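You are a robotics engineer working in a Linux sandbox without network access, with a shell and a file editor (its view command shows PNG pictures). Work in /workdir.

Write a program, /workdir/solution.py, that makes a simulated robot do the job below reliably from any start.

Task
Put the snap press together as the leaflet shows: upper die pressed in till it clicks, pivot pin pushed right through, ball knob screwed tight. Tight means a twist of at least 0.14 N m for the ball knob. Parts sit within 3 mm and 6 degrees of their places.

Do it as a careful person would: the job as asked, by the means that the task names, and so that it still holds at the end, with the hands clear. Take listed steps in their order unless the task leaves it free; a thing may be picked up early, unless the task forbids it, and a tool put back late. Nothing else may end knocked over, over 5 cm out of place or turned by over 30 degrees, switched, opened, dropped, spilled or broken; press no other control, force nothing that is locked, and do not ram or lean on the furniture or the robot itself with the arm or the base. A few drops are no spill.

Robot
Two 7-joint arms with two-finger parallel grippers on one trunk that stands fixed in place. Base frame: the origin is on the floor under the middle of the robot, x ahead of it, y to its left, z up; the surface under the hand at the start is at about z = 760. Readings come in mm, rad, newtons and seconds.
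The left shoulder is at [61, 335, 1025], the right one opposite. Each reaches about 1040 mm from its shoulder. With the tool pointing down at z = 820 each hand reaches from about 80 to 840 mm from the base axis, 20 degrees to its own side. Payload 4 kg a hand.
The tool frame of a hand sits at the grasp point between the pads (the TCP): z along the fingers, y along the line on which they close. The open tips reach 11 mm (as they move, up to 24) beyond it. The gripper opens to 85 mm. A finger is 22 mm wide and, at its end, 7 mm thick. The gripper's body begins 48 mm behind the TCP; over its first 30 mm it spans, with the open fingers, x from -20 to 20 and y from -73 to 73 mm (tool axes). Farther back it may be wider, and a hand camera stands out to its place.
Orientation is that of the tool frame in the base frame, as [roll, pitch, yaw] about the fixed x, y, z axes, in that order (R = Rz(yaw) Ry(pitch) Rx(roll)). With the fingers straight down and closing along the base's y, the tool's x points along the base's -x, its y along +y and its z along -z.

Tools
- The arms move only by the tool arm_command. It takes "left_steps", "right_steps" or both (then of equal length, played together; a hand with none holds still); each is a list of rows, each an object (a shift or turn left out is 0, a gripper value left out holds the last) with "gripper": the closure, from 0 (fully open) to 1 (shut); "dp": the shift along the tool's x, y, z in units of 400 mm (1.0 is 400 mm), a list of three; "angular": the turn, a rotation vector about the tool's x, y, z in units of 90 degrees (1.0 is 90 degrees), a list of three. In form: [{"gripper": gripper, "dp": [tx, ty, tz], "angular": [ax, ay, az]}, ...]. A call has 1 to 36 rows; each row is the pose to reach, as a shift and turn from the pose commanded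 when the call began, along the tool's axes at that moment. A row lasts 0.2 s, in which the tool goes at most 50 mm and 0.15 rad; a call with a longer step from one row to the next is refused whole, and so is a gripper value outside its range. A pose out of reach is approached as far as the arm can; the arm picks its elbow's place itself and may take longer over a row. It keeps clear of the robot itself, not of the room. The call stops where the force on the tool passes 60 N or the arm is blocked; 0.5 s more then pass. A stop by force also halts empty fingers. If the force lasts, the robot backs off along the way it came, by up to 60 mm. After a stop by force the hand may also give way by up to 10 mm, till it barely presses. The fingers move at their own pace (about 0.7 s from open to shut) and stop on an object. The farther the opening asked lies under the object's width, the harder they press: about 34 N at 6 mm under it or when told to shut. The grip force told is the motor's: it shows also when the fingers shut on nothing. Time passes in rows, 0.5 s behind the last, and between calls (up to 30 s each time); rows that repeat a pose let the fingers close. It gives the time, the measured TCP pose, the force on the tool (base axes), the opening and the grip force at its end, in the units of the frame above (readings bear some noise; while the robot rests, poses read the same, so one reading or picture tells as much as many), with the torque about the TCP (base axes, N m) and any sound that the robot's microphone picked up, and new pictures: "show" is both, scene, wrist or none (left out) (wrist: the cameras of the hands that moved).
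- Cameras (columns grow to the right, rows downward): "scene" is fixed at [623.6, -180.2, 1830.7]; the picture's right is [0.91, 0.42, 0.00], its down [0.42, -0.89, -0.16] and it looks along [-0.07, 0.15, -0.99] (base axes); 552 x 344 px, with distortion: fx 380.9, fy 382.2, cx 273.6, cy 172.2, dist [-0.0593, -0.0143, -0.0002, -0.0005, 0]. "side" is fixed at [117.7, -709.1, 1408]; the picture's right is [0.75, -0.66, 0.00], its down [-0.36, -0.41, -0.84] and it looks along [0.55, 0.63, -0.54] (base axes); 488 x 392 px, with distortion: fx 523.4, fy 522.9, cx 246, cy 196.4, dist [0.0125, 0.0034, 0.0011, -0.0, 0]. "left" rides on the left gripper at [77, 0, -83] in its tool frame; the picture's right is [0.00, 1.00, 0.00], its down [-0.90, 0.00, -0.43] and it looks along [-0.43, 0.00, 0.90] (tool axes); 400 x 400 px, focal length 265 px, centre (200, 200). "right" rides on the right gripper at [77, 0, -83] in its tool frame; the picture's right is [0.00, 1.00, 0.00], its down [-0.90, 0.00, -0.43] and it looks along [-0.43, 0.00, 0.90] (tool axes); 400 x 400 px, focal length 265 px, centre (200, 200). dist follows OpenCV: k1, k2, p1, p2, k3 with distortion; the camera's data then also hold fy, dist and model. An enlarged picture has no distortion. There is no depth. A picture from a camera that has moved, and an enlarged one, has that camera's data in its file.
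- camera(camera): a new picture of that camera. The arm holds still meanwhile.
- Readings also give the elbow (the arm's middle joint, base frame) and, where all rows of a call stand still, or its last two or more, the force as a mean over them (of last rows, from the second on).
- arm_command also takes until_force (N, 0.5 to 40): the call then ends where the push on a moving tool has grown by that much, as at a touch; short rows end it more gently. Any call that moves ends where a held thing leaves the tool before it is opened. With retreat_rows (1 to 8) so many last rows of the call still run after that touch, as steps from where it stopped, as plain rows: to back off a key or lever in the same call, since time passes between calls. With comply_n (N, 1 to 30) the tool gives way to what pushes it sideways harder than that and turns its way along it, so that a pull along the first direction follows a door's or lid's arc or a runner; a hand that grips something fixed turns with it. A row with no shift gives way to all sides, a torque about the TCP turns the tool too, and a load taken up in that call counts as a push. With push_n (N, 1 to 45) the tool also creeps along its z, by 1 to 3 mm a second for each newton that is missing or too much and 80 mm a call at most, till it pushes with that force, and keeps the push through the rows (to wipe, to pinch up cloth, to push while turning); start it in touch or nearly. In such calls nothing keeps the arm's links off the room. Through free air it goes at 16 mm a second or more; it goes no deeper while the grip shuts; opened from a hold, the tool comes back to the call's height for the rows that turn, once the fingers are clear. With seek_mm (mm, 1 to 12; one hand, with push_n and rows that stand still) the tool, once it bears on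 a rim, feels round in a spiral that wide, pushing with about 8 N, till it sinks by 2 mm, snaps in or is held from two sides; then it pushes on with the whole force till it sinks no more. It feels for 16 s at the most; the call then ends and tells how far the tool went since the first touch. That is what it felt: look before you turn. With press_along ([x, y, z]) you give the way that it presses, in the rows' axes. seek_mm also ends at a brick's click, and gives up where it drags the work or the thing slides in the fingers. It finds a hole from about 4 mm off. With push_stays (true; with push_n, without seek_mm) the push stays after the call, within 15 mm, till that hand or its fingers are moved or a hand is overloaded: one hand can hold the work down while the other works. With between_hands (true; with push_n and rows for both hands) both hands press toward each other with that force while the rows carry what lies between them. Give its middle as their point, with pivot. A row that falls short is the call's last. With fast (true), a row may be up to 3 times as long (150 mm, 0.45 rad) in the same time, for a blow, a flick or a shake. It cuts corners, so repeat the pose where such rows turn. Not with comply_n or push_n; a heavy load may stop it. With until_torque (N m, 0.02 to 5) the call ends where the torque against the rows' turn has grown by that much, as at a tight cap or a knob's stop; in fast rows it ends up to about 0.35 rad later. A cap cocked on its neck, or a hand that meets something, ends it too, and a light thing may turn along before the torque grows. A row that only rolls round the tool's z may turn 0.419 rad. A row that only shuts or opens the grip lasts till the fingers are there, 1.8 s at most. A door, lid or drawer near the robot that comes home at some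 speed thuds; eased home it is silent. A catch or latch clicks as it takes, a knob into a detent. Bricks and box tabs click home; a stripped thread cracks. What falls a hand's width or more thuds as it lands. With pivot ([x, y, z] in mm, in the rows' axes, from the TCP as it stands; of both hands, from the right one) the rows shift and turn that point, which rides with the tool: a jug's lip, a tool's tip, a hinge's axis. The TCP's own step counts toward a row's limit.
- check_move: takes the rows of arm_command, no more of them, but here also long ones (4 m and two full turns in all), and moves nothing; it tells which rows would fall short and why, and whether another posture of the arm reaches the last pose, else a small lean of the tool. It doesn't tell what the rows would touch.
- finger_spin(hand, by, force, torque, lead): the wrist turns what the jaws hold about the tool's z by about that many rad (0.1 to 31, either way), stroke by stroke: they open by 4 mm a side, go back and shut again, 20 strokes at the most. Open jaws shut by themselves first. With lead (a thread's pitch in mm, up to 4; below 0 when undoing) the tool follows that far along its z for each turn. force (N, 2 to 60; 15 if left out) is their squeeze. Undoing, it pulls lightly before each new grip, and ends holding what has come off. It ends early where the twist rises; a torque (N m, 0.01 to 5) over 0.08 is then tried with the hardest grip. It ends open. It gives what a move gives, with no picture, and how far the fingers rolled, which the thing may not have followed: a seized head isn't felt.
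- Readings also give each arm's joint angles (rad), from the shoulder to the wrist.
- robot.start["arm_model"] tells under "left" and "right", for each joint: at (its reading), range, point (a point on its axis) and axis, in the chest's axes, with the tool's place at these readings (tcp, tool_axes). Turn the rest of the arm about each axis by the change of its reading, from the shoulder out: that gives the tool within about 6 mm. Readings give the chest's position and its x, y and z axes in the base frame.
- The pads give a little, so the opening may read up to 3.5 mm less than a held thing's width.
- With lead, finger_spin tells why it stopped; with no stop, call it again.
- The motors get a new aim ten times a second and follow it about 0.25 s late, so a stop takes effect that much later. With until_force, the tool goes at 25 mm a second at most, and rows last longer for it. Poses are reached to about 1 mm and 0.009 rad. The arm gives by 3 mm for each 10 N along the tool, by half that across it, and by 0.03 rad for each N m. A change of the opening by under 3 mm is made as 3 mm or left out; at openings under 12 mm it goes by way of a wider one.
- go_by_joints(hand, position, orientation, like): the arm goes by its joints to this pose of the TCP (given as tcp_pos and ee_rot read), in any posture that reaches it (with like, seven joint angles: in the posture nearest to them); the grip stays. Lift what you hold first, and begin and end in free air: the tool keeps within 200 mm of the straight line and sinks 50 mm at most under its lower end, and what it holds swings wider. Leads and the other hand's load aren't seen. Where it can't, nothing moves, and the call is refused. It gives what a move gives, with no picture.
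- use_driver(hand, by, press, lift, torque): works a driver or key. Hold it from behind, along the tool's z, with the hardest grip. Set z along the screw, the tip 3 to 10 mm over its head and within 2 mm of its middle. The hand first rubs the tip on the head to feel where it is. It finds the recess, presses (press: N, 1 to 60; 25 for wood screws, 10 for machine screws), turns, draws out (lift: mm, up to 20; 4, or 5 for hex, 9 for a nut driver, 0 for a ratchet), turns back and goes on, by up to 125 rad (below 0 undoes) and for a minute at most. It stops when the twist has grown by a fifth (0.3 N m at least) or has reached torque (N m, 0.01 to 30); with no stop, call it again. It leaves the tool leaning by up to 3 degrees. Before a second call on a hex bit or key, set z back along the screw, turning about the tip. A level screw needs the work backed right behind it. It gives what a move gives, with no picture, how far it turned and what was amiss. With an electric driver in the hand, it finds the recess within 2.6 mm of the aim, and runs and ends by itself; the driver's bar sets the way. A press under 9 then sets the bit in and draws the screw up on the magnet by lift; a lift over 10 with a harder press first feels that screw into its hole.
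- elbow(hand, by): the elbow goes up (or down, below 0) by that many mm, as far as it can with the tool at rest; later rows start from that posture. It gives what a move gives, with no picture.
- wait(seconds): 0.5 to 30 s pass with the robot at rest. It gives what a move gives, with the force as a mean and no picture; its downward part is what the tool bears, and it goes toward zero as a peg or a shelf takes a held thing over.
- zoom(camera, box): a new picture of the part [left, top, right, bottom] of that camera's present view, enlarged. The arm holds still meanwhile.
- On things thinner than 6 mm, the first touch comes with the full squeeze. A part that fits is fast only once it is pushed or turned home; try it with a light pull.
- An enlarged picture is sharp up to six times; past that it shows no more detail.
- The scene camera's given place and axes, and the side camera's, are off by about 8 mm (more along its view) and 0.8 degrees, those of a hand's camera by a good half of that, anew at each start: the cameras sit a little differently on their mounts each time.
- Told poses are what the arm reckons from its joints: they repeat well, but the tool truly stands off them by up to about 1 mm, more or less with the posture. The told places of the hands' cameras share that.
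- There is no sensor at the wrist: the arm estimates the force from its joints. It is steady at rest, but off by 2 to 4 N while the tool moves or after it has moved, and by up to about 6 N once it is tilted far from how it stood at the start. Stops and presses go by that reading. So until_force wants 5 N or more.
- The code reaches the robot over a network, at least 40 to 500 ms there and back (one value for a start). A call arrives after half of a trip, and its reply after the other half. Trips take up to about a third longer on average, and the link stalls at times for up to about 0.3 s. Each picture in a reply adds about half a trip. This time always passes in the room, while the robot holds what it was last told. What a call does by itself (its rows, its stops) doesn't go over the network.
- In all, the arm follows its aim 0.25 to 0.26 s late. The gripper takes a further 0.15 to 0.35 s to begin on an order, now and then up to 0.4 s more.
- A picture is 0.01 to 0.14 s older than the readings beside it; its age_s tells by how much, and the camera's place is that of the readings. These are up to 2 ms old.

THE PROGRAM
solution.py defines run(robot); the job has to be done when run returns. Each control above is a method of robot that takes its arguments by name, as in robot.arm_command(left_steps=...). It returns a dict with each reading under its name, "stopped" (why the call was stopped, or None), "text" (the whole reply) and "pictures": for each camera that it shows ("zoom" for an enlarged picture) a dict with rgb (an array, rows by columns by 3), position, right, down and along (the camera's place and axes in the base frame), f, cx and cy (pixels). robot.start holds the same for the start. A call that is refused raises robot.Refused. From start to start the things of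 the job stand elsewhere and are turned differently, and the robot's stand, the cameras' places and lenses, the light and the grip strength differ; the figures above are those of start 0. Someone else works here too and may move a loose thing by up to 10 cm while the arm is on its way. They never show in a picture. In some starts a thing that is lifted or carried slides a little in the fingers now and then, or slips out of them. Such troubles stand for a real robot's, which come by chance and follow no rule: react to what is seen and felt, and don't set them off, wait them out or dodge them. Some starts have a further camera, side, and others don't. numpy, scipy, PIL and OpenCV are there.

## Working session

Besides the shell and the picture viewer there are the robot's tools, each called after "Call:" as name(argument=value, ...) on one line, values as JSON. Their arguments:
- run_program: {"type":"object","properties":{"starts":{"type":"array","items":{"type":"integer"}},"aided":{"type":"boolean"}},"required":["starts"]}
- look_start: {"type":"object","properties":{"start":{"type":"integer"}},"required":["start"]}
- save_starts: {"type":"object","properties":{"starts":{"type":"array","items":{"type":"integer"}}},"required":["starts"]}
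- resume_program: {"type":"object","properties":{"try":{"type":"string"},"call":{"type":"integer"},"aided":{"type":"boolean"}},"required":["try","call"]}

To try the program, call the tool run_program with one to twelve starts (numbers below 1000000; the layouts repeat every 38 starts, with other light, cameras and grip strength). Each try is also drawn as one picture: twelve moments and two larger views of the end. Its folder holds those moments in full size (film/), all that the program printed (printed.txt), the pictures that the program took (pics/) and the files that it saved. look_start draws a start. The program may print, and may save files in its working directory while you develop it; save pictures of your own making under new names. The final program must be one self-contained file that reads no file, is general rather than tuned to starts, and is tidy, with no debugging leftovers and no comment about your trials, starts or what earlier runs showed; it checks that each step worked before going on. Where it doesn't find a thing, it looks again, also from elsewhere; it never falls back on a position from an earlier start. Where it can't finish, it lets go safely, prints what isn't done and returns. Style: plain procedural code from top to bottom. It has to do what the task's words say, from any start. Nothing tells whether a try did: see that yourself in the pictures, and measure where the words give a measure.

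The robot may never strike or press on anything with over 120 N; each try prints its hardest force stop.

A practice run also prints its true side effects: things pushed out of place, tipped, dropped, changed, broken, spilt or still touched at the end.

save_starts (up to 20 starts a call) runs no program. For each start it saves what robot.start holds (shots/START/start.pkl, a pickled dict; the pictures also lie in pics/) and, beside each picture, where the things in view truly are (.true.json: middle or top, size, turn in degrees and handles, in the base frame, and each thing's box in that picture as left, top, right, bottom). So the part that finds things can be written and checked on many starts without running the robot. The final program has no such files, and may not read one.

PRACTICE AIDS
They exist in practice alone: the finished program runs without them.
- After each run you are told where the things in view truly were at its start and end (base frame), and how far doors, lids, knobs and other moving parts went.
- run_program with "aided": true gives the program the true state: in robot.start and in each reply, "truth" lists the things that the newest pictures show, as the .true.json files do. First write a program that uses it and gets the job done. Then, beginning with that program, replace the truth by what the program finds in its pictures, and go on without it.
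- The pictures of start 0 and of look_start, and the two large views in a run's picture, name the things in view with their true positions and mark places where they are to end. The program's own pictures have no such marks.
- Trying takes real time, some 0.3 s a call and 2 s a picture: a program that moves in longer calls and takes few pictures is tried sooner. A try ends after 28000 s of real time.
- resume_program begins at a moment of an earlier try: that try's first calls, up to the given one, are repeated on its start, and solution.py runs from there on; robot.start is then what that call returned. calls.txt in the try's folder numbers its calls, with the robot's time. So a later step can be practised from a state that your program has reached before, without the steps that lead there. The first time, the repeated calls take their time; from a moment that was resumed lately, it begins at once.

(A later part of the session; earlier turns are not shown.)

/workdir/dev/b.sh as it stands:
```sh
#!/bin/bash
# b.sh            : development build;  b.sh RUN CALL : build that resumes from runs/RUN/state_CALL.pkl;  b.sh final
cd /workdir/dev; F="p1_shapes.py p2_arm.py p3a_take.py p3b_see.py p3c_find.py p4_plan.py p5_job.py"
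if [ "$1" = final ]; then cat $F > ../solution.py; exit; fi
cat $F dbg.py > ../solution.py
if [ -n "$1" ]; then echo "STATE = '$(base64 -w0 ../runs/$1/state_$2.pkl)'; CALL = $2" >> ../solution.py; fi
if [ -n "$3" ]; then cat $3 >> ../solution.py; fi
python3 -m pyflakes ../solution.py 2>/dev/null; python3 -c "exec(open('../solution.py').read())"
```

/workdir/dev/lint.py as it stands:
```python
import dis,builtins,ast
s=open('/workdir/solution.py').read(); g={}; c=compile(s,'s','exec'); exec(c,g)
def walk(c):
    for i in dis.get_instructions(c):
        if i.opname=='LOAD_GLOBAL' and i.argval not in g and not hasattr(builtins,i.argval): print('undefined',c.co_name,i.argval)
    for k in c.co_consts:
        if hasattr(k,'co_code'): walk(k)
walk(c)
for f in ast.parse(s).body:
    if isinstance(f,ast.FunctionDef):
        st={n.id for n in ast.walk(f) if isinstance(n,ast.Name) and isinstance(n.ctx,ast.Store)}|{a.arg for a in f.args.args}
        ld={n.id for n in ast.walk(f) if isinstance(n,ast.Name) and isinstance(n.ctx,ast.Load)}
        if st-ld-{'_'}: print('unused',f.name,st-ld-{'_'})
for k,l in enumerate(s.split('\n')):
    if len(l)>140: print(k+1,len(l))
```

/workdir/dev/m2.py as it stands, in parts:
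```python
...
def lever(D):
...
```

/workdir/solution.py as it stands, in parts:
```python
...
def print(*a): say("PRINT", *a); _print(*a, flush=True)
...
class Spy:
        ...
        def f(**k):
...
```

```bash
cd /workdir/dev; cat p2_arm.py
```

```text
# ---------------------------------------------------------------- the robot's body

CAMERA = shift(77, 0, -83) @ turn("y", -25.45) @ turn("z", 90)
SWIVELS = np.radians([-40, -20, 0, 15, 30, 45, 60, 72, 84, 92, 98, 104])    # of the elbow, outward from upright
# For the five joints that bear an upright load: which of upper arm, forearm and hand each carries, its limit in N m, and its N m per rad.
CARRIED = np.array([(1, 1, 1), (1, 1, 1), (0, 1, 1), (0, 0, 1), (0, 0, 1)])
MOTORS, STIFFNESS = np.array([40, 40, 40, 9, 9]), np.array([840, 840, 840, 430, 430])
WEIGHTS = np.array([23.1, 11.1, 4.7])      # N m that each link adds when it is level
SAG = 37.0                                 # mm behind its aim at which the arm counts as blocked


def tip(width):
    """How far the fingertips reach beyond the TCP at this opening."""
    return np.sqrt(57 ** 2 - (width / 2 - 5.5) ** 2) - 33


def hand_balls(width):
    """The gripper as balls (x, y, z, radius) in the tool's axes."""
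    y, z = width / 2, tip(width)
    knuckle, elbow = np.array([0, y + 23, z - 50]), np.array([0, 56 + width / 11, -66 - width / 4])
    finger = [(grid((-7.5, -2.5, 2.5, 7.5), y + 3.5, z - np.arange(3.5, 36, 5)), 3.5),
              (grid(0, y + 6.7, z - np.arange(11, 40, 6)), 7),
              (grid((-7, 7), y + np.array([7, 15, 23]), z - 46), 7.5),
              (np.linspace(knuckle, elbow, 4)[1:], 14)]
    finger += [(np.linspace((x, y + 7, z - 62), (x, 14, -76), 3), 8) for x in (-11.5, 11.5)]
    body = [(grid(0, (-22, 0, 22), (-69, -88)), 22), (circle(27, -112, 8), 14),
            (grid(0, 0, np.arange(-130, -260, -30)), 42), (grid(-42, (-5, 5), (-95, -112)), 17),
            (grid(82, (-4, 4), -99), 23), (grid(55, 0, -115), 12), (grid(60, (-30, 0, 30), -150), 25)]
    parts = finger + [(points * (1, -1, 1), radius) for points, radius in finger] + body
    return np.vstack([np.c_[points, np.full(len(points), radius)] for points, radius in parts])


def part_balls(name, pose):
    """A part as small balls along the edges of its solids' boxes."""
    balls = []
    for piece in SHAPES[name]["solids"]:
        low, high = piece["low"], piece["high"]
        radius = min(high - low) / 2
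        axes = [np.linspace(a + radius, b - radius, 1 + int((b - a - 1.5 * radius) // radius)) for a, b in zip(low, high)]
        centres = placed(pose, grid(*axes))
        balls.append(np.c_[centres, np.full(len(centres), radius * 1.2)])
    return np.vstack(balls)


def load_arm(model, chest):
    arm = {"at": np.array(model["at"]), "range": np.array(model["range"]), "axis": unit(np.array(model["axis"])),
           "point": np.array(model["point"]) + chest, "tool": shift(*(np.array(model["tcp"]) + chest))}
    arm["tool"][:3, :3] = Rotation.from_matrix(np.array(model["tool_axes"]).T).as_matrix()
    tool, points, axes = (value[0] for value in forward(arm, np.zeros(7)))
    arm.update(shoulder=points[1], lengths=np.diff(np.r_[points[[1, 3, 5], 2], tool[2, 3]]),
               signs=axes.sum(1).round(), upright=tool[:3, :3])
    return arm


def forward(arm, angles):
    """Tool poses, and points and axes of the joints, for a stack of postures."""
    angles = np.atleast_2d(angles)
    pose = np.tile(np.eye(4), (len(angles), 1, 1))
    points, axes = [], []
    for point, axis, change in zip(arm["point"], arm["axis"], (angles - arm["at"]).T):
        points.append(pose[:, :3, :3] @ point + pose[:, :3, 3])
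        axes.append(pose[:, :3, :3] @ axis)
        pose[:, :3, :3] = pose[:, :3, :3] @ Rotation.from_rotvec(change[:, None] * axis).as_matrix()
        pose[:, :3, 3] = points[-1] - pose[:, :3, :3] @ point
    return pose @ arm["tool"], np.stack(points, 1), np.stack(axes, 1)


def exact_postures(hand, poses, angles):
    """The postures next to the given ones that put the tool at the poses."""
    arm = arms[hand]
    for _ in range(12):
        tools, points, axes = forward(arm, angles)
        errors = np.c_[(poses[..., :3, 3] - tools[:, :3, 3]) / 300, rotation_of(poses @ inv(tools))]
        rates = np.concatenate([np.cross(axes, tools[:, None, :3, 3] - points) / 300, axes], 2)
        steps = (rates @ np.linalg.solve(rates.swapaxes(1, 2) @ rates + 1e-3 * np.eye(6), errors[..., None]))[..., 0]
        angles = np.clip(angles + steps / np.maximum(1, 2 * abs(steps).max(1, keepdims=True)), *(arm["range"] + (0.04, -0.04)).T)
    return angles


def ball_joint(rotation):
    """Both ways to make a rotation from turns about z, y and z."""
    first = np.arctan2(rotation[..., 1, 2], rotation[..., 0, 2])
    second = np.arccos(np.clip(rotation[..., 2, 2], -1, 1))
    third = np.arctan2(rotation[..., 2, 1], -rotation[..., 2, 0])
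    other = [first - np.copysign(np.pi, first), -second, third - np.copysign(np.pi, third)]
    return np.stack([first, second, third], -1), np.stack(other, -1)


def all_postures(hand, poses):
    """For each pose: angles [..., swivel, branch, 7], elbows, wrist, and whether it is in reach."""
    arm = arms[hand]
    upper, fore, last = arm["lengths"]
    wrist = (poses[..., :3, 3] - last * poses[..., :3, 2])[..., None, :]
    span = norm(wrist - arm["shoulder"], axis=-1, keepdims=True)
    along = (wrist - arm["shoulder"]) / span
    sideways = unit(np.cross(UP, along))
    out = np.cos(SWIVELS)[:, None] * np.cross(along, sideways) + SIDE[hand] * np.sin(SWIVELS)[:, None] * sideways
    cosine = np.clip((upper ** 2 + span ** 2 - fore ** 2) / (2 * upper * span), -0.9999, 0.9999)
    u = cosine * along + np.sqrt(1 - cosine ** 2) * out
    elbow = arm["shoulder"] + upper * u
    v = unit(wrist - elbow)
    hinge = np.cross(out, along)
    shoulders = ball_joint(np.stack([np.cross(hinge, u), hinge, u], -1))
    wrists = ball_joint(np.stack([np.cross(hinge, v), hinge, v], -2) @ (poses[..., None, :3, :3] @ arm["upright"].T))
    bend = np.radians(degrees_between(u, v))[..., None]
    angles = np.stack([np.concatenate([s, bend, w], -1) for s in shoulders for w in wrists], -2)
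    return angles * arm["signs"], elbow, wrist, span[..., 0, 0] < upper + fore - 6


def arm_balls(hand, elbow, wrist):
    """Upper arm and forearm as balls, with some room to spare."""
    shoulder = arms[hand]["shoulder"]
    centres = [shoulder + (elbow - shoulder) * t for t in (0.4, 0.55, 0.7, 0.85)]
    centres += [elbow + (wrist - elbow) * t for t in (0, 0.2, 0.4, 0.6, 0.8, 1)]
    return np.stack(centres, -2), np.array([62.0] * 5 + [56.0] * 5)


def tool_balls(hand):
    """The gripper as it is now, with what it holds."""
    balls = hand_balls(opening(hand))
    return np.r_[balls, part_balls(*held[hand][:2])] if hand in held else balls


def body_balls(hand, angles, balls):
    tools, points, _ = forward(arms[hand], angles)
    centres, radii = arm_balls(hand, points[:, 3], points[:, 5])
    return np.concatenate([centres, placed(tools, balls[:, :3])], 1), np.r_[radii, balls[:, 3]]


def room_gap(centres, radii, obstacles, far=40.0):
    """The least gap between each set of balls and the table or the obstacles."""
    points = centres.reshape(-1, 3)
    radii = np.broadcast_to(radii, centres.shape[:-1]).ravel()
    gaps = np.minimum(points[:, 2] - TABLE - radii, far)
    for name, pose in obstacles.items():
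        box = corners(name, pose)
        near = np.flatnonzero(points[:, 2] - radii - far < box[:, 2].max())
        near = near[np.maximum(box.min(0) - points[near], points[near] - box.max(0)).max(1) < radii[near] + far]
        local = placed(inv(pose), points[near])
        for piece in SHAPES[name]["solids"] if len(near) else ():
            close = np.maximum(piece["low"] - local, local - piece["high"]).max(1) - radii[near] < gaps[near]
            index = near[close]
            depth = (local[close] @ piece["normals"].T - piece["reach"]).max(1)
            gaps[index] = np.minimum(gaps[index], depth - radii[index])
    return gaps.reshape(centres.shape[:-1]).min(-1)


def ball_gap(centres, radii, others, far=40.0):
    """The least gap between each set of balls and some other balls (x, y, z, radius)."""
    points = centres.reshape(-1, 3)
    radii = np.broadcast_to(radii, centres.shape[:-1]).ravel()
    gaps = np.full(len(points), far)
    for group in (others[others[:, 3] < 12], others[others[:, 3] >= 12]):
        if len(group):
            low, high = (group[:, :3] - group[:, 3:]).min(0), (group[:, :3] + group[:, 3:]).max(0)
            near = np.flatnonzero(np.maximum(low - points, points - high).max(1) < radii + far)
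            gaps[near] = np.minimum(gaps[near], (cdist(points[near], group[:, :3]) - group[:, 3]).min(1) - radii[near])
    return gaps.reshape(centres.shape[:-1]).min(-1)


def robot_balls(hand, other_angles=None):
    """What this hand's arm must keep clear of: the trunk's post, both arms' feet and the other arm."""
    feet = [np.c_[grid(*arms[side]["shoulder"][:2], np.arange(780, 1050, 60)), np.full(5, 58)] for side in HANDS]
    post = np.c_[grid(0, 0, np.arange(780, 1700, 50)), np.full(19, 55)]
    other = OTHER[hand]
    centres, radii = body_balls(other, posture(other) if other_angles is None else other_angles, tool_balls(other))
    return np.vstack(feet + [post, np.c_[centres[0], radii]])


def strength(hand, poses, elbow, wrist, push):
    """How hard, in N, each posture can press up (or down, for a push below 0) before a motor gives out or the arm sags too far."""
    links = np.stack(np.broadcast_arrays(unit(elbow - arms[hand]["shoulder"]), unit(wrist - elbow), poses[..., None, :3, 2]))
    upper, fore, last = links
    axes = unit(np.stack([np.cross(UP, upper), upper, np.cross(upper, fore), fore, np.cross(fore, last)]) + 1e-9)
    moments = np.einsum("j...k,l...k->...jl", axes, np.cross(links, UP)) * CARRIED
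    levers, weights = moments @ (arms[hand]["lengths"] + (0, 0, 15)) / 1000 + 1e-9, moments @ WEIGHTS
    spare = (MOTORS - np.sign(levers * push) * weights) / abs(levers)
    return np.minimum(spare.min(-1), SAG / (1000 * levers ** 2 / STIFFNESS).sum(-1))


def best_postures(hand, paths, obstacles, others, push=0):
    """For each path of tool poses, its easiest first posture and that one's strain (inf if there is none)."""
    angles, elbow, wrist, in_reach = all_postures(hand, paths)
    low, high = arms[hand]["range"].T
    margin = np.minimum(angles - low, high - angles).min(-1)
    centres, radii = arm_balls(hand, elbow, wrist)
    gap = np.minimum(room_gap(centres, radii, obstacles), ball_gap(centres, radii, others))[..., None]
    strain = (np.maximum(0, 0.5 - margin) * 4 + np.maximum(0, 0.6 - abs(angles[..., 5])) * 4
              + np.maximum(0, 0.75 - angles[..., 3]) * 4 + np.maximum(0, 30 - gap) / 30
              + 0.3 * abs(SWIVELS - 0.3)[:, None] + 0.3 * (angles[..., 1] < 0))
    if push:
        strain[:, -2] += 1.5 * np.maximum(0, abs(push) - strength(hand, paths[:, -2], elbow[:, -2], wrist[:, -2], push))[..., None]
    else:
        strain[..., SWIVELS > np.pi / 2, :] = np.inf
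    strain[(margin < 0.12) | (gap < 0) | ~in_reach[..., None, None]] = np.inf
    jumps = abs(np.diff(angles, axis=1)).max(-1).max(1, initial=0)
    strain = np.where(jumps < 1.2, strain.max(1) + 0.5 * jumps, np.inf).reshape(len(paths), -1)
    first = angles[:, 0].reshape(len(paths), -1, 7)
    pick = (strain + 0.06 * abs(first - posture(hand)).sum(-1)).argmin(1)
    rows = np.arange(len(paths))
    return first[rows, pick], strain[rows, pick]


# ---------------------------------------------------------------- readings and moves

def call(control, **arguments):
    """Use a control of the robot; note its readings and sounds, and whether a part has slipped."""
    reply = getattr(link["robot"], control)(**arguments)
    link.update({key: value for key, value in reply.items() if key.startswith(HANDS)})
    link["heard"] += "".join(line for line in reply["text"].splitlines() if line.startswith("heard"))
    for hand, (name, carried, width) in list(held.items()):
        if opening(hand) < 3:
            del held[hand]
            things[name] = standing(name, middle_of(name, tool(hand) @ carried))
            raise Setback(f"the {name} slipped out of the fingers")
        if opening(hand) < width - 5:
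            held[hand] = name, carried, opening(hand)
            raise Setback(f"the {name} shifted in the fingers")
    return reply


def tool(hand):
    pose = shift(*link[hand + "_tcp_pos"])
    pose[:3, :3] = Rotation.from_euler("xyz", link[hand + "_ee_rot"]).as_matrix()
    return pose


def posture(hand):
    return np.array(link[hand + "_joint angles"])


def opening(hand):
    return link[hand + "_opening"]


def force(hand):
    return np.array(link[hand + "_ft_force"])


def torque(hand):
    return np.array(link[hand + "_wrist_torque"])


def row(change):
    return {"dp": list(change[:3, 3] / 400), "angular": list(rotation_of(change) * 2 / np.pi)}


def jaws(width):
    return {"gripper": float(np.clip(1 - width / 85, 0, 1))}


def follow(hand, changes, **options):
    """Move the tool through poses given in its own axes, one in each row."""
    return call("arm_command", **{hand + "_steps": [row(change) for change in changes]}, **options)


def glide(hand, goal, step, **options):
    """Move the tool straight to the goal, by about step mm a row."""
    change = inv(tool(hand)) @ goal
    way, angle = change[:3, 3], rotation_of(change)
    count = int(np.clip(np.ceil(max(norm(way) / step, norm(angle) / min(0.09, step / 100))), 1, 36))
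    return follow(hand, [shift(*way * t) @ spin(angle * t) for t in np.arange(1, count + 1) / count], **options)


def short_of(hand, goal):
    return norm(tool(hand)[:3, 3] - goal[:3, 3])


def settle(hand, goal, within=2.0):
    """Move straight to the goal through free air, and correct till the tool is there."""
    for _ in range(5):
        if glide(hand, goal, 10)["stopped"]:
            raise Setback(f"the {hand} arm was stopped on its way")
        if short_of(hand, goal) < within and norm(rotation_of(inv(goal) @ tool(hand))) < within / 50:
            return
    if short_of(hand, goal) > within + 3:
        raise Setback(f"the {hand} arm fell short")


def ease(hand, goal, step, limit=8):
    """Move straight to the goal till something resists; gives how far short of it the tool is."""
    for _ in range(4):
        before = short_of(hand, goal)
        if not glide(hand, goal, step, until_force=limit)["stopped"] or not 1.5 < short_of(hand, goal) < before - 3:
            break
    return short_of(hand, goal)


def set_jaws(hand, width):
    call("arm_command", **{hand + "_steps": [jaws(width)] * 2})
    return opening(hand)


def fall_risk(hand, angles, goal):
    """How badly the held part would fare if it fell from these postures: from high up, askew, or near the table's edge."""
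    name, carried, _ = held[hand]
    poses = forward(arms[hand], np.vstack([angles, goal]))[0] @ carried
    height = placed(poses, corners(name, LEVEL))[..., 2].min(1) - TABLE
    borders = ConvexHull(link["places"]).equations
    outside = np.maximum(0, (poses[:, :2, 3] @ borders[:, :2].T + borders[:, 2]).max(1))
    return (height / 40 + outside / 25 + degrees_between(poses[:, 2, :3], poses[-1, 2, :3]) / 50)[:-1]


def low_postures(hand, start, goal, count=70):
    """Postures between start and goal that have the held part just over the table, as upright as it is at the goal."""
    carried, balls = held[hand][1], tool_balls(hand)
    shares = chance.uniform(-0.15, 1.15, (count, 1)).clip(0, 1)
    angles = start + shares * (goal - start)
    first, last = forward(arms[hand], [start, goal])[0] @ carried
    parts = forward(arms[hand], angles)[0] @ carried
    ups = parts[:, :3, :3] @ last[2, :3]
    righting = unit(np.cross(ups, UP) + 1e-9) * np.radians(degrees_between(ups, np.array(UP)))[:, None]
    parts[:, :3, :3] = Rotation.from_rotvec(righting).as_matrix() @ parts[:, :3, :3]
    parts[:, :3, 3] = first[:3, 3] + shares * (last - first)[:3, 3] + chance.normal(0, 55, (count, 3))
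    tools = parts @ inv(carried)
    tools[:, 2, 3] += TABLE + 28 + chance.exponential(25, count) - (placed(tools, balls[:, :3])[..., 2] - balls[:, 3]).min(1)
    return exact_postures(hand, tools, angles)


def cheapest_way(hand, nodes, free):
    """The cheapest chain of these postures from the first to the second whose swings are all free, or None."""
    weights = (1.5, 1.5, 1, 1, 0.6, 0.6, 0.3)
    lengths = cdist(nodes * weights, nodes * weights) + 0.1
    if hand in held:
        risks = fall_risk(hand, ((nodes + nodes[:, None]) / 2).reshape(-1, 7), nodes[1]).reshape(lengths.shape)
        lengths *= 1 + np.maximum(0, (4 * risks + risks.diagonal() + risks.diagonal()[:, None]) / 6)
    cleared = set()
    for _ in range(1500):
        before = dijkstra(lengths, indices=1, return_predecessors=True)[1]
        if before[0] < 0:
            break
        way = [0]
        while way[-1] != 1:
            way.append(before[way[-1]])
        for a, b in zip(way, way[1:]):
            if (a, b) not in cleared:
                line = np.linspace(nodes[a], nodes[b], 3 + int(norm((nodes[a] - nodes[b]) * weights) / 0.04))
                if not (free(line[2::5]).all() and free(line).all()):
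                    lengths[a, b] = lengths[b, a] = 0
                    break
                cleared.add((a, b))
        else:
            return nodes[way]
    return None


def find_way(hand, start, goal, obstacles):
    """Postures from start to goal between which the arm can swing freely, or None. A part is carried low."""
    balls, others = tool_balls(hand), robot_balls(hand)

    def gaps(angles):
        centres, radii = body_balls(hand, angles, balls)
        return np.minimum(room_gap(centres, radii, obstacles), ball_gap(centres, radii, others))

    ends = np.array([start, goal])
    end_gaps = gaps(ends)

    def free(angles):
        away = abs(angles[:, None] - ends).max(-1)
        return gaps(angles) >= np.minimum(24, (end_gaps - 2 + 40 * away).min(1))

    def way_through(*nodes):
        nodes = np.clip(np.vstack(nodes), *(arms[hand]["range"] + (0.1, -0.1)).T)
        return cheapest_way(hand, np.r_[ends, nodes[free(nodes)]], free)

    moves = [(25, 0), (70, 0), (0, 70), (160, 30), (280, 0), *chance.uniform((0, 40), (140, 200), (6, 2))]
    retreats = [raised(pose, up) @ shift(z=-back) for pose in forward(arms[hand], ends)[0] for up, back in moves]
    way = way_through(exact_postures(hand, np.array(retreats), np.repeat(ends, len(moves), 0)),
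                      start + chance.random((70, 1)) * (goal - start) + chance.normal(0, 0.45, (70, 7)),
                      low_postures(hand, start, goal) if hand in held else ends[:0])
    for _ in range(4 if hand in held and way is not None else 0):
        along = np.vstack([np.linspace(a, b, 48 // len(way)) for a, b in zip(way, way[1:])])
        poses = forward(arms[hand], along)[0]
        poses[:, :3, 3] += chance.normal((0, 0, -25), 30, (len(poses), 3))
        better = way_through(way[1:-1], exact_postures(hand, poses, along), low_postures(hand, start, goal, 40))
        way = way if better is None else better
    return way


def short_swings(hand, start, goal):
    """Ends of swings so short that the tool's way in each is nearly straight, and slow if it holds a part."""
    middle = (start + goal) / 2
    a, b, c = forward(arms[hand], [start, middle, goal])[0][:, :3, 3]
    if norm(b - (a + c) / 2) < 18 and abs(goal - start).max() < 1.6 and (hand not in held or norm(c - a) < 70):
        return [goal]
    return short_swings(hand, start, middle) + short_swings(hand, middle, goal)


def swing(hand, pose, angles):
    """Go by the joints to a pose; gives whether the arm was stopped."""
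    return call("go_by_joints", hand=hand, position=list(pose[:3, 3]), like=list(angles),
                orientation=list(Rotation.from_matrix(pose[:3, :3]).as_euler("xyz")))["stopped"]


def travel(hand, pose, angles):
    """Bring the tool to a pose in free air, in the given posture, round all that is in the way."""
    goal = exact_postures(hand, pose, angles)[0]
    for _ in range(4):
        way = find_way(hand, posture(hand), goal, scene())
        if way is None:
            continue
        stops = [stop for a, b in zip(way, way[1:]) for stop in short_swings(hand, a, b)]
        poses = list(forward(arms[hand], stops)[0][:-1]) + [pose]
        try:
            for there, stop in zip(poses, stops):
                before = tool(hand), posture(hand)
                if swing(hand, there, stop):
                    swing(hand, *before)
                    raise Setback(f"the {hand} arm met something")
            return True
        except link["robot"].Refused:
            continue
    return False


def rate_paths(hand, paths, bodies, obstacles, least, others, push=0):
    """Cost (inf if it can't be done) and first posture for each path of tool poses; bodies has the tool's balls at each pose.

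    After setbacks the costs are blurred, so that a plan that failed isn't all that is tried.
    """
    cost, angles = np.full(len(paths), np.inf), np.zeros((len(paths), 7))
    good = np.flatnonzero(all_postures(hand, paths)[3].all(1))
    gap = np.full(len(paths), np.inf)
    for k, balls in enumerate(bodies):
        centres = placed(paths[good, k], balls[:, :3])
        gap[good] = np.minimum(gap[good], room_gap(centres, balls[:, 3], obstacles, least + 6))
        gap[good] = np.minimum(gap[good], ball_gap(centres, balls[:, 3], others, least + 6))
        good = good[gap[good] > least]
    if len(good):
        angles[good], strain = best_postures(hand, paths[good], obstacles, others, push)
        cost[good] = strain + np.maximum(0, least + 5 - gap[good]) / 3 + chance.exponential(link["doubt"], len(good))
        cost[good] += 0.2 * abs(angles[good] - posture(hand)).sum(1) * (hand in held)
    return cost, angles


def go_to_best(hand, poses, extra):
    """Travel to the easiest of these poses and open the jaws, if empty, out of the camera's way; gives whether it got to one."""
    balls = tool_balls(hand) if hand in held else hand_balls(85)
    cost, angles = rate_paths(hand, poses[:, None], [balls], scene(), 18, robot_balls(hand))
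    cost = cost + extra + 0.1 * abs(angles - posture(hand)).sum(1)
    there = any(travel(hand, poses[best], angles[best]) for best in np.argsort(cost)[:3] if np.isfinite(cost[best]))
    if there and hand not in held and opening(hand) < 80:
        set_jaws(hand, 85)
    return there


def wake(robot):
    link.update(robot.start, robot=robot, heard="", doubt=0, stiff=0)
    for hand in HANDS:
        arms[hand] = load_arm(robot.start["arm_model"][hand], np.array(robot.start["chest position"]))
    eyes.update({camera: np.eye(4) for camera in robot.start["pictures"]})
```

```bash
cd /workdir/dev; ./b.sh final; python3 lint.py; cp ../solution.py final_b.py; wc ../solution.py; grep -n "open(\|pickle\|truth\|imwrite\|print(" ../solution.py; python3 -c "exec(open('../solution.py').read())"
```

```text
1169 141
  2435  15438 118596 ../solution.py
2425:            print(f"{step}: {trouble}")
2434:            print(trouble)
2435:    print(f"Not done: {', '.join(left)}." if left else "The press is put together.")
```

Call:
run_program(starts=[211,218,222,227,228,229,230,231,232,233])

```text
start 211: the program ran to its end; ended at 2051 s after 1176 calls; force stops 0; side effects: none; picture: runs/060_start211/film.png
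truly, at the start (base frame, mm): snap press frame middle [591.0, 30.0, 872.0], turned -109.0 degrees; lower die middle [706.0, 285.0, 786.0], turned -104.0 degrees; return spring middle [531.0, 368.0, 776.0], turned -14.0 degrees; square ram middle [717.0, 329.0, 812.0], turned -104.0 degrees; press lever middle [408.0, -176.0, 785.0], turned 124.0 degrees; pivot pin middle [587.0, -173.0, 778.0], turned -127.0 degrees; upper die middle [621.0, 224.0, 772.0], turned -97.0 degrees; ball knob middle [695.0, 242.0, 804.0], turned -104.0 degrees; lever rest middle [418.0, -142.0, 768.0], turned -114.0 degrees; pin cradle middle [593.0, -178.0, 769.0], turned -127.0 degrees; die rack middle [706.0, 285.0, 779.0], turned -104.0 degrees
truly, at the end (base frame, mm): snap press frame middle [591.0, 30.0, 872.0], turned -109.0 degrees; lower die middle [601.0, 59.0, 801.0], turned -131.0 degrees; return spring middle [602.0, 58.0, 928.0], turned -33.0 degrees; square ram middle [601.0, 59.0, 910.0], turned 160.0 degrees; press lever middle [602.0, 61.0, 974.0], turned -109.0 degrees; pivot pin middle [570.0, -20.0, 968.0], turned -109.0 degrees; upper die middle [601.0, 59.0, 860.0], turned 60.0 degrees; ball knob middle [635.0, 153.0, 997.0], turned -108.0 degrees; interfacing sheet middle [612.0, -613.0, 760.0], its own corners [[758.0, -839.0, 760.0], [855.0, -512.0, 760.0], [472.0, -395.0, 760.0], [375.0, -722.0, 761.0]], 100% lying open
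lower die: the lower die slipped out of the fingers
upper die: the upper die slipped out of the fingers
upper die: the upper die slipped out of the fingers
The press is put together.

start 218: the program ran to its end; ended at 1602 s after 980 calls; force stops 0; side effects: none; picture: runs/060_start218/film.png
truly, at the start (base frame, mm): 
truly, at the end (base frame, mm): snap press frame middle [633.0, 48.0, 872.0], turned 115.0 degrees; lower die middle [646.0, 21.0, 801.0], turned 31.0 degrees; return spring middle [647.0, 21.0, 928.0], turned 41.0 degrees; square ram middle [646.0, 21.0, 910.0], turned -65.0 degrees; press lever middle [647.0, 18.0, 974.0], turned 114.0 degrees; pivot pin middle [614.0, 99.0, 968.0], turned -68.0 degrees; upper die middle [646.0, 21.0, 860.0], turned -50.0 degrees; ball knob middle [687.0, -71.0, 997.0], turned -63.0 degrees
The press is put together.

start 222: the program ran to its end; ended at 1864 s after 1008 calls; force stops 0; side effects: none; picture: runs/060_start222/film.png
truly, at the start (base frame, mm): snap press frame middle [610.0, -91.0, 872.0], turned 78.0 degrees; lower die middle [639.0, 120.0, 786.0], turned -96.0 degrees; return spring middle [456.0, 205.0, 776.0], turned 71.0 degrees; square ram middle [643.0, 165.0, 812.0], turned -96.0 degrees; press lever middle [448.0, -12.0, 777.0], turned -128.0 degrees; pivot pin middle [514.0, -293.0, 778.0], turned -117.0 degrees; upper die middle [533.0, 147.0, 772.0], turned -83.0 degrees; ball knob middle [634.0, 76.0, 804.0], turned -96.0 degrees; lever rest middle [373.0, -222.0, 768.0], turned -108.0 degrees; die rack middle [639.0, 120.0, 779.0], turned -96.0 degrees; pin cradle middle [522.0, -298.0, 769.0], turned -117.0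 degrees
truly, at the end (base frame, mm): snap press frame middle [610.0, -92.0, 872.0], turned 78.0 degrees; lower die middle [603.0, -121.0, 801.0], turned 31.0 degrees; return spring middle [605.0, -121.0, 928.0], turned 42.0 degrees; square ram middle [603.0, -121.0, 910.0], turned -103.0 degrees; press lever middle [603.0, -123.0, 974.0], turned 78.0 degrees; pivot pin middle [624.0, -38.0, 968.0], turned 78.0 degrees; upper die middle [603.0, -121.0, 860.0], turned 2.0 degrees; ball knob middle [582.0, -218.0, 997.0], turned -124.0 degrees; interfacing sheet middle [562.0, -713.0, 760.0], its own corners [[709.0, -939.0, 760.0], [806.0, -612.0, 760.0], [422.0, -494.0, 760.0], [325.0, -822.0, 761.0]], 100% lying open
The press is put together.

start 227: the program ran to its end; ended at 2234 s after 1198 calls; force stops 0; side effects: none; picture: runs/060_start227/film.png
truly, at the start (base frame, mm): 
truly, at the end (base frame, mm): snap press frame middle [656.0, -125.0, 872.0], turned 108.0 degrees; lower die middle [665.0, -154.0, 801.0], turned 35.0 degrees; return spring middle [666.0, -154.0, 928.0], turned -101.0 degrees; square ram middle [665.0, -154.0, 910.0], turned -72.0 degrees; press lever middle [665.0, -156.0, 974.0], turned 108.0 degrees; pivot pin middle [642.0, -72.0, 968.0], turned -74.0 degrees; upper die middle [665.0, -154.0, 860.0], turned -82.0 degrees; ball knob middle [695.0, -250.0, 997.0], turned -129.0 degrees; interfacing sheet middle [662.0, -763.0, 760.0], its own corners [[809.0, -989.0, 760.0], [906.0, -662.0, 760.0], [522.0, -544.0, 760.0], [425.0, -872.0, 761.0]], 100% lying open
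lower die: the lower die didn't go in
The press is put together.

start 228: the program ran to its end; ended at 2040 s after 1284 calls; force stops 0; side effects: none; picture: runs/060_start228/film.png
truly, at the start (base frame, mm): snap press frame middle [634.0, -166.0, 872.0], turned 126.0 degrees; lower die middle [656.0, 89.0, 775.0], turned 101.0 degrees; return spring middle [482.0, -17.0, 776.0], turned -118.0 degrees; square ram middle [718.0, 97.0, 812.0], turned -108.0 degrees; press lever middle [468.0, -221.0, 785.0], turned -88.0 degrees; pivot pin middle [651.0, -334.0, 778.0], turned -131.0 degrees; upper die middle [579.0, 84.0, 772.0], turned -133.0 degrees; ball knob middle [690.0, 11.0, 804.0], turned -108.0 degrees; lever rest middle [469.0, -238.0, 768.0], turned -88.0 degrees; pin cradle middle [657.0, -340.0, 769.0], turned -130.0 degrees
truly, at the end (base frame, mm): snap press frame middle [634.0, -166.0, 872.0], turned 126.0 degrees; lower die middle [652.0, -190.0, 801.0], turned -135.0 degrees; return spring middle [653.0, -190.0, 928.0], turned -144.0 degrees; square ram middle [652.0, -190.0, 910.0], turned -54.0 degrees; press lever middle [653.0, -191.0, 974.0], turned 126.0 degrees; pivot pin middle [604.0, -119.0, 968.0], turned 127.0 degrees; upper die middle [652.0, -190.0, 860.0], turned 20.0 degrees; ball knob middle [711.0, -270.0, 997.0], turned -133.0 degrees; interfacing sheet middle [612.0, -813.0, 760.0], its own corners [[759.0, -1039.0, 760.0], [856.0, -712.0, 760.0], [472.0, -594.0, 760.0], [375.0, -922.0, 761.0]], 100% lying open
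lower die: the lower die slipped out of the fingers
upper die: the upper die slipped out of the fingers
tightening: the left arm found no way
straightening: the left arm found no way
The press is put together.

start 229: the program ran to its end; ended at 1547 s after 894 calls; force stops 0; side effects: none; picture: runs/060_start229/film.png
truly, at the start (base frame, mm): snap press frame middle [573.0, 75.0, 872.0], turned -40.0 degrees; lower die middle [541.0, 294.0, 786.0], turned -57.0 degrees; return spring middle [482.0, 198.0, 776.0], turned 164.0 degrees; square ram middle [516.0, 332.0, 812.0], turned -57.0 degrees; press lever middle [618.0, -180.0, 785.0], turned -51.0 degrees; pivot pin middle [775.0, -4.0, 778.0], turned -73.0 degrees; upper die middle [420.0, 130.0, 772.0], turned -81.0 degrees; ball knob middle [566.0, 256.0, 804.0], turned -57.0 degrees; die rack middle [541.0, 294.0, 779.0], turned -57.0 degrees; lever rest middle [659.0, -172.0, 768.0], turned -40.0 degrees
truly, at the end (base frame, mm): snap press frame middle [573.0, 75.0, 872.0], turned -40.0 degrees; lower die middle [550.0, 95.0, 801.0], turned -89.0 degrees; return spring middle [549.0, 96.0, 928.0], turned 170.0 degrees; square ram middle [550.0, 95.0, 910.0], turned 49.0 degrees; press lever middle [549.0, 96.0, 974.0], turned -40.0 degrees; pivot pin middle [613.0, 37.0, 968.0], turned -40.0 degrees; upper die middle [550.0, 95.0, 860.0], turned 173.0 degrees; ball knob middle [474.0, 160.0, 997.0], turned -68.0 degrees
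upper die: the upper die slipped out of the fingers
The press is put together.

start 230: the program ran to its end; ended at 1829 s after 1040 calls; force stops 0; side effects: none; picture: runs/060_start230/film.png
truly, at the start (base frame, mm): snap press frame middle [597.0, 15.0, 872.0], turned 107.0 degrees; lower die middle [711.0, 303.0, 786.0], turned -100.0 degrees; return spring middle [528.0, 209.0, 776.0], turned 43.0 degrees; square ram middle [719.0, 348.0, 812.0], turned -100.0 degrees; press lever middle [451.0, -32.0, 779.0], turned -99.0 degrees; pivot pin middle [577.0, -164.0, 778.0], turned -109.0 degrees; upper die middle [565.0, 336.0, 772.0], turned -134.0 degrees; ball knob middle [703.0, 259.0, 804.0], turned -100.0 degrees; lever rest middle [448.0, -176.0, 768.0], turned -103.0 degrees; pin cradle middle [584.0, -167.0, 769.0], turned -109.0 degrees
truly, at the end (base frame, mm): snap press frame middle [597.0, 15.0, 872.0], turned 107.0 degrees; lower die middle [606.0, -13.0, 801.0], turned -72.0 degrees; return spring middle [607.0, -14.0, 928.0], turned 91.0 degrees; square ram middle [606.0, -13.0, 910.0], turned -72.0 degrees; press lever middle [606.0, -15.0, 974.0], turned 107.0 degrees; pivot pin middle [583.0, 69.0, 968.0], turned 108.0 degrees; upper die middle [606.0, -13.0, 860.0], turned 179.0 degrees; ball knob middle [635.0, -109.0, 997.0], turned -158.0 degrees; interfacing sheet middle [612.0, -613.0, 760.0], its own corners [[758.0, -839.0, 760.0], [855.0, -512.0, 760.0], [472.0, -395.0, 760.0], [375.0, -722.0, 761.0]], 100% lying open
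spring: the fingers missed the spring
The press is put together.

start 231: the program ran to its end; ended at 1877 s after 1029 calls; force stops 0; side effects: none; picture: runs/060_start231/film.png
truly, at the start (base frame, mm): snap press frame middle [587.0, 18.0, 872.0], turned -94.0 degrees; lower die middle [751.0, 199.0, 786.0], turned -86.0 degrees; return spring middle [481.0, -12.0, 776.0], turned -38.0 degrees; square ram middle [748.0, 244.0, 812.0], turned -86.0 degrees; press lever middle [447.0, -216.0, 785.0], turned 62.0 degrees; pivot pin middle [617.0, -181.0, 778.0], turned -85.0 degrees; upper die middle [634.0, 217.0, 772.0], turned -78.0 degrees; ball knob middle [754.0, 154.0, 804.0], turned -86.0 degrees; lever rest middle [459.0, -217.0, 768.0], turned -130.0 degrees; pin cradle middle [625.0, -181.0, 769.0], turned -85.0 degrees
truly, at the end (base frame, mm): snap press frame middle [587.0, 18.0, 872.0], turned -94.0 degrees; lower die middle [589.0, 48.0, 801.0], turned -66.0 degrees; return spring middle [589.0, 48.0, 928.0], turned -27.0 degrees; square ram middle [589.0, 48.0, 910.0], turned 175.0 degrees; press lever middle [589.0, 50.0, 974.0], turned -95.0 degrees; pivot pin middle [579.0, -37.0, 968.0], turned -94.0 degrees; upper die middle [589.0, 48.0, 860.0], turned 178.0 degrees; ball knob middle [597.0, 148.0, 997.0], turned -96.0 degrees; interfacing sheet middle [662.0, -713.0, 760.0], its own corners [[809.0, -939.0, 760.0], [906.0, -612.0, 760.0], [522.0, -494.0, 760.0], [425.0, -822.0, 761.0]], 100% lying open
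The press is put together.

start 232: the program ran to its end; ended at 1571 s after 949 calls; force stops 0; side effects: none; picture: runs/060_start232/film.png
truly, at the start (base frame, mm): snap press frame middle [630.0, -119.0, 872.0], turned -84.0 degrees; lower die middle [745.0, 110.0, 786.0], turned -85.0 degrees; return spring middle [581.0, 198.0, 776.0], turned 115.0 degrees; square ram middle [741.0, 155.0, 812.0], turned -85.0 degrees; press lever middle [447.0, -150.0, 768.0], turned 62.0 degrees; pivot pin middle [630.0, -308.0, 778.0], turned -121.0 degrees; upper die middle [667.0, 184.0, 772.0], turned -86.0 degrees; ball knob middle [749.0, 65.0, 804.0], turned -85.0 degrees; lever rest middle [473.0, -272.0, 768.0], turned -108.0 degrees; pin cradle middle [637.0, -313.0, 769.0], turned -121.0 degrees
truly, at the end (base frame, mm): snap press frame middle [630.0, -119.0, 872.0], turned -84.0 degrees; lower die middle [627.0, -90.0, 801.0], turned -120.0 degrees; return spring middle [627.0, -90.0, 928.0], turned 60.0 degrees; square ram middle [627.0, -89.0, 910.0], turned -84.0 degrees; press lever middle [627.0, -87.0, 974.0], turned -84.0 degrees; pivot pin middle [633.0, -174.0, 968.0], turned -84.0 degrees; upper die middle [627.0, -89.0, 860.0], turned -38.0 degrees; ball knob middle [617.0, 10.0, 997.0], turned -94.0 degrees; interfacing sheet middle [662.0, -763.0, 760.0], its own corners [[809.0, -989.0, 760.0], [906.0, -662.0, 760.0], [522.0, -544.0, 760.0], [425.0, -872.0, 761.0]], 100% lying open
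upper die: the upper die slipped out of the fingers
pin: the pin slipped out of the fingers
The press is put together.

start 233: the program ran to its end; ended at 1708 s after 1031 calls; force stops 0; side effects: none; picture: runs/060_start233/film.png
truly, at the start (base frame, mm): snap press frame middle [627.0, -74.0, 872.0], turned 171.0 degrees; lower die middle [701.0, 141.0, 786.0], turned -108.0 degrees; return spring middle [564.0, 84.0, 776.0], turned 24.0 degrees; square ram middle [715.0, 184.0, 812.0], turned -108.0 degrees; press lever middle [509.0, -146.0, 768.0], turned -88.0 degrees; pivot pin middle [683.0, -194.0, 778.0], turned -103.0 degrees; upper die middle [569.0, 205.0, 772.0], turned -109.0 degrees; ball knob middle [687.0, 99.0, 804.0], turned -108.0 degrees; lever rest middle [423.0, -222.0, 768.0], turned -108.0 degrees; die rack middle [701.0, 141.0, 779.0], turned -108.0 degrees
truly, at the end (base frame, mm): snap press frame middle [627.0, -74.0, 872.0], turned 171.0 degrees; lower die middle [657.0, -79.0, 801.0], turned -148.0 degrees; return spring middle [658.0, -79.0, 928.0], turned -12.0 degrees; square ram middle [657.0, -78.0, 910.0], turned -9.0 degrees; press lever middle [658.0, -79.0, 974.0], turned 170.0 degrees; pivot pin middle [573.0, -62.0, 968.0], turned 170.0 degrees; upper die middle [657.0, -78.0, 860.0], turned -28.0 degrees; ball knob middle [755.0, -96.0, 997.0], turned -103.0 degrees; interfacing sheet middle [612.0, -713.0, 760.0], its own corners [[759.0, -939.0, 760.0], [856.0, -612.0, 760.0], [472.0, -494.0, 760.0], [375.0, -822.0, 761.0]], 100% lying open
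The press is put together.
```

```bash
cd /workdir; ls runs/060_start211 | head; for r in runs/060_*; do echo $r $(grep -c -i "snap" $r/calls.txt) $(grep -o -i "heard[^;|]*" $r/calls.txt | sort | uniq -c | tr '\n' ' ' | cut -c1-200); done; tail -n 3 runs/060_start211/calls.txt | cut -c1-400; cat dev/cs.py
```

```text
calls.txt
film
film.png
pics
printed.txt
solution.py
runs/060_start211 0
runs/060_start218 0
runs/060_start222 0
runs/060_start227 0
runs/060_start228 0
runs/060_start229 0
runs/060_start230 0
runs/060_start231 0
runs/060_start232 0
runs/060_start233 0
1174 2045.6 s go_by_joints
1175 2048.1 s go_by_joints
1176 2050.6 s go_by_joints
import sys,itertools
L=[l.split() for l in open(sys.argv[1]+'/calls.txt') if l[0].isdigit()]; a,b=int(sys.argv[2]),int(sys.argv[3]); out=[]
for k,g in itertools.groupby([l for l in L if a<=int(l[0])<=b],key=lambda l:l[3]):
    g=list(g); out.append('%s%s@%s(%ds)'%({'arm_command':'A','go_by_joints':'J','zoom':'z','camera':'CAM'}.get(k,k),len(g) if len(g)>1 else '',g[0][0],float(g[0][1])))
print(' '.join(out))
```

View /workdir/runs/060_start228/film.png

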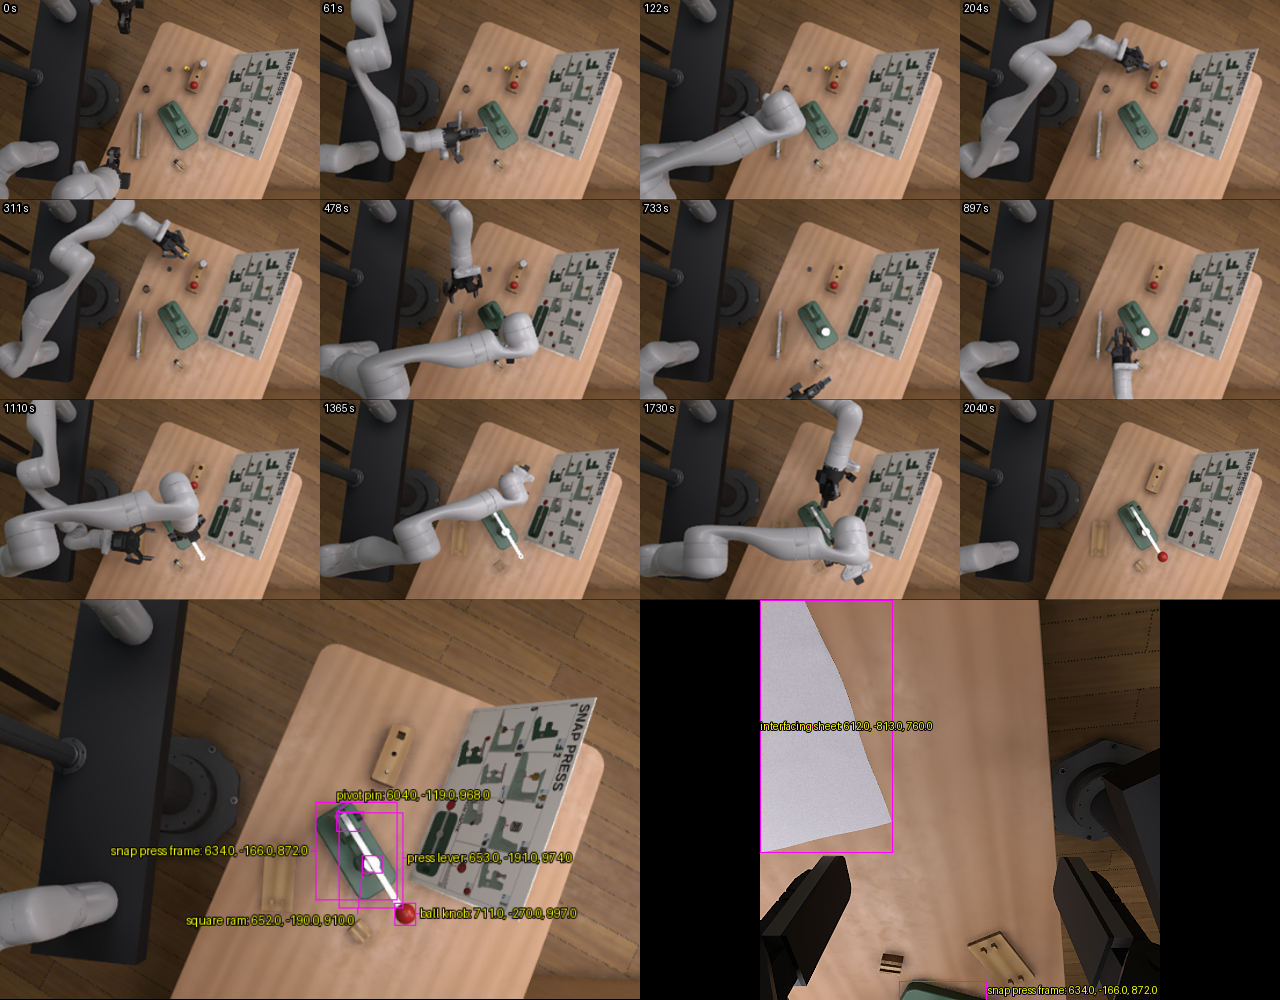

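```bash
cd /workdir; cat > /tmp/ends.py <<'E'
import numpy as np
# frame xy+turn, lower die, spring, ram, lever(+turn), pin(+turn), upper die, knob
D={211:((591,30,-109),(601,59,801),(602,58,928),(601,59,910),(602,61,974,-109),(570,-20,968,-109),(601,59,860),(635,153,997)),
218:((633,48,115),(646,21,801),(647,21,928),(646,21,910),(647,18,974,114),(614,99,968,-68),(646,21,860),(687,-71,997)),
222:((610,-92,78),(603,-121,801),(605,-121,928),(603,-121,910),(603,-123,974,78),(624,-38,968,78),(603,-121,860),(582,-218,997)),
227:((656,-125,108),(665,-154,801),(666,-154,928),(665,-154,910),(665,-156,974,108),(642,-72,968,-74),(665,-154,860),(695,-250,997)),
228:((634,-166,126),(652,-190,801),(653,-190,928),(652,-190,910),(653,-191,974,126),(604,-119,968,127),(652,-190,860),(711,-270,997)),
229:((573,75,-40),(550,95,801),(549,96,928),(550,95,910),(549,96,974,-40),(613,37,968,-40),(550,95,860),(474,160,997)),
230:((597,15,107),(606,-13,801),(607,-14,928),(606,-13,910),(606,-15,974,107),(583,69,968,108),(606,-13,860),(635,-109,997)),
231:((587,18,-94),(589,48,801),(589,48,928),(589,48,910),(589,50,974,-95),(579,-37,968,-94),(589,48,860),(597,148,997)),
232:((630,-119,-84),(627,-90,801),(627,-90,928),(627,-89,910),(627,-87,974,-84),(633,-174,968,-84),(627,-89,860),(617,10,997)),
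233:((627,-74,171),(657,-79,801),(658,-79,928),(657,-78,910),(658,-79,974,170),(573,-62,968,170),(657,-78,860),(755,-96,997))}
print('      lower die | spring | ram | lever | pin | upper die | knob   (frame axes)')
for s,(f,*ps) in D.items():
    a=np.radians(f[2]); R=np.array([[np.cos(a),np.sin(a)],[-np.sin(a),np.cos(a)]])
    print(s,' | '.join('%6.1f %4.1f'%tuple(R@(np.array(p[:2])-f[:2]))+(' %+dd'%((p[3]-f[2]+90)%180-90) if len(p)>3 else '') for p in ps))
E
python3 /tmp/ends.py; grep -n "SEATS *=" -A6 solution.py | head -12; ls runs/060_start211/film; ls runs/060_start211/pics | tail -4; cmp solution.py runs/060_start211/solution.py && echo same
```

```text
      lower die | spring | ram | lever | pin | upper die | knob   (frame axes)
211  -30.7  0.0 |  -30.1  1.3 |  -30.7  0.0 |  -32.9  0.3 +0d |   54.1 -3.6 +0d |  -30.7  0.0 | -130.6  1.6
218  -30.0 -0.4 |  -30.4 -1.3 |  -30.0 -0.4 |  -33.1 -0.0 -1d |   54.3 -4.3 -3d |  -30.0 -0.4 | -130.7  1.4
222  -29.8  0.8 |  -29.4 -1.1 |  -29.8  0.8 |  -31.8  0.4 +0d |   55.7 -2.5 +0d |  -29.8  0.8 | -129.1  1.2
227  -30.4  0.4 |  -30.7 -0.5 |  -30.4  0.4 |  -32.3  1.0 +0d |   54.7 -3.1 -2d |  -30.4  0.4 | -130.9  1.5
228  -30.0 -0.5 |  -30.6 -1.3 |  -30.0 -0.5 |  -31.4 -0.7 +0d |   55.7 -3.4 +1d |  -30.0 -0.5 | -129.4 -1.2
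229  -30.5  0.5 |  -31.9  0.7 |  -30.5  0.5 |  -31.9  0.7 +0d |   55.1 -3.4 +0d |  -30.5  0.5 | -130.5  1.5
230  -29.4 -0.4 |  -30.7 -1.1 |  -29.4 -0.4 |  -31.3  0.2 +0d |   55.7 -2.4 +1d |  -29.4 -0.4 | -129.7 -0.1
231  -30.1 -0.1 |  -30.1 -0.1 |  -30.1 -0.1 |  -32.1 -0.2 -1d |   55.4 -4.1 +0d |  -30.1 -0.1 | -130.4  0.9
232  -29.2  0.0 |  -29.2  0.0 |  -30.1  0.2 |  -32.1  0.4 +0d |   55.0 -2.8 +0d |  -30.1  0.2 | -129.7  0.6
233  -30.4  0.2 |  -31.4  0.1 |  -30.3 -0.7 |  -31.4  0.1 -1d |   55.2 -3.4 -1d |  -30.3 -0.7 | -129.9  1.7
185:SEATS = {
186-    "lower die": shift(z=25),
187-    "spring": shift(z=GUIDE_TOP),
188-    "ram": shift(z=FORK_FLOOR - 93),
189-    "upper die": shift(z=FORK_FLOOR - 93 - 15.3),
190-    "lever": shift(*PIVOT),
191-    "pin": shift(*PIVOT) @ shift(y=-CHEEK) @ turn("x", 90),
00_0s.png
01_65s.png
02_117s.png
03_220s.png
04_351s.png
05_545s.png
06_792s.png
07_900s.png
08_1083s.png
09_1411s.png
10_1735s.png
11_2051s.png
988_zoom.json
988_zoom.png
997_zoom.json
997_zoom.png
same
```

```bash
cd /workdir; python3 - <<'E'
from PIL import Image, ImageDraw
import glob,os
rs=sorted(glob.glob('runs/060_start*'))
W=Image.new('RGB',(5*360,4*330),'black')
for i,r in enumerate(rs):
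    im=Image.open(r+'/film.png').convert('RGB').crop((180,640,560,1000)).resize((348,330))
    x,y=(i%5)*360,(i//5)*660
    W.paste(Image.open(sorted(glob.glob(r+'/film/*.png'))[-1]).convert('RGB').crop((130,20,490,350)),(x,y))
    z=sorted(glob.glob(r+'/pics/*_zoom.png'),key=lambda p:int(os.path.basename(p).split('_')[0]))[-1]
    im=Image.open(z).convert('RGB'); im.thumbnail((355,330)); W.paste(im,(x,y+330))
    ImageDraw.Draw(W).text((x+3,y+3),r[-3:],fill='yellow')
W.save('/tmp/ends.png')
E
```

```text
(no output)
```

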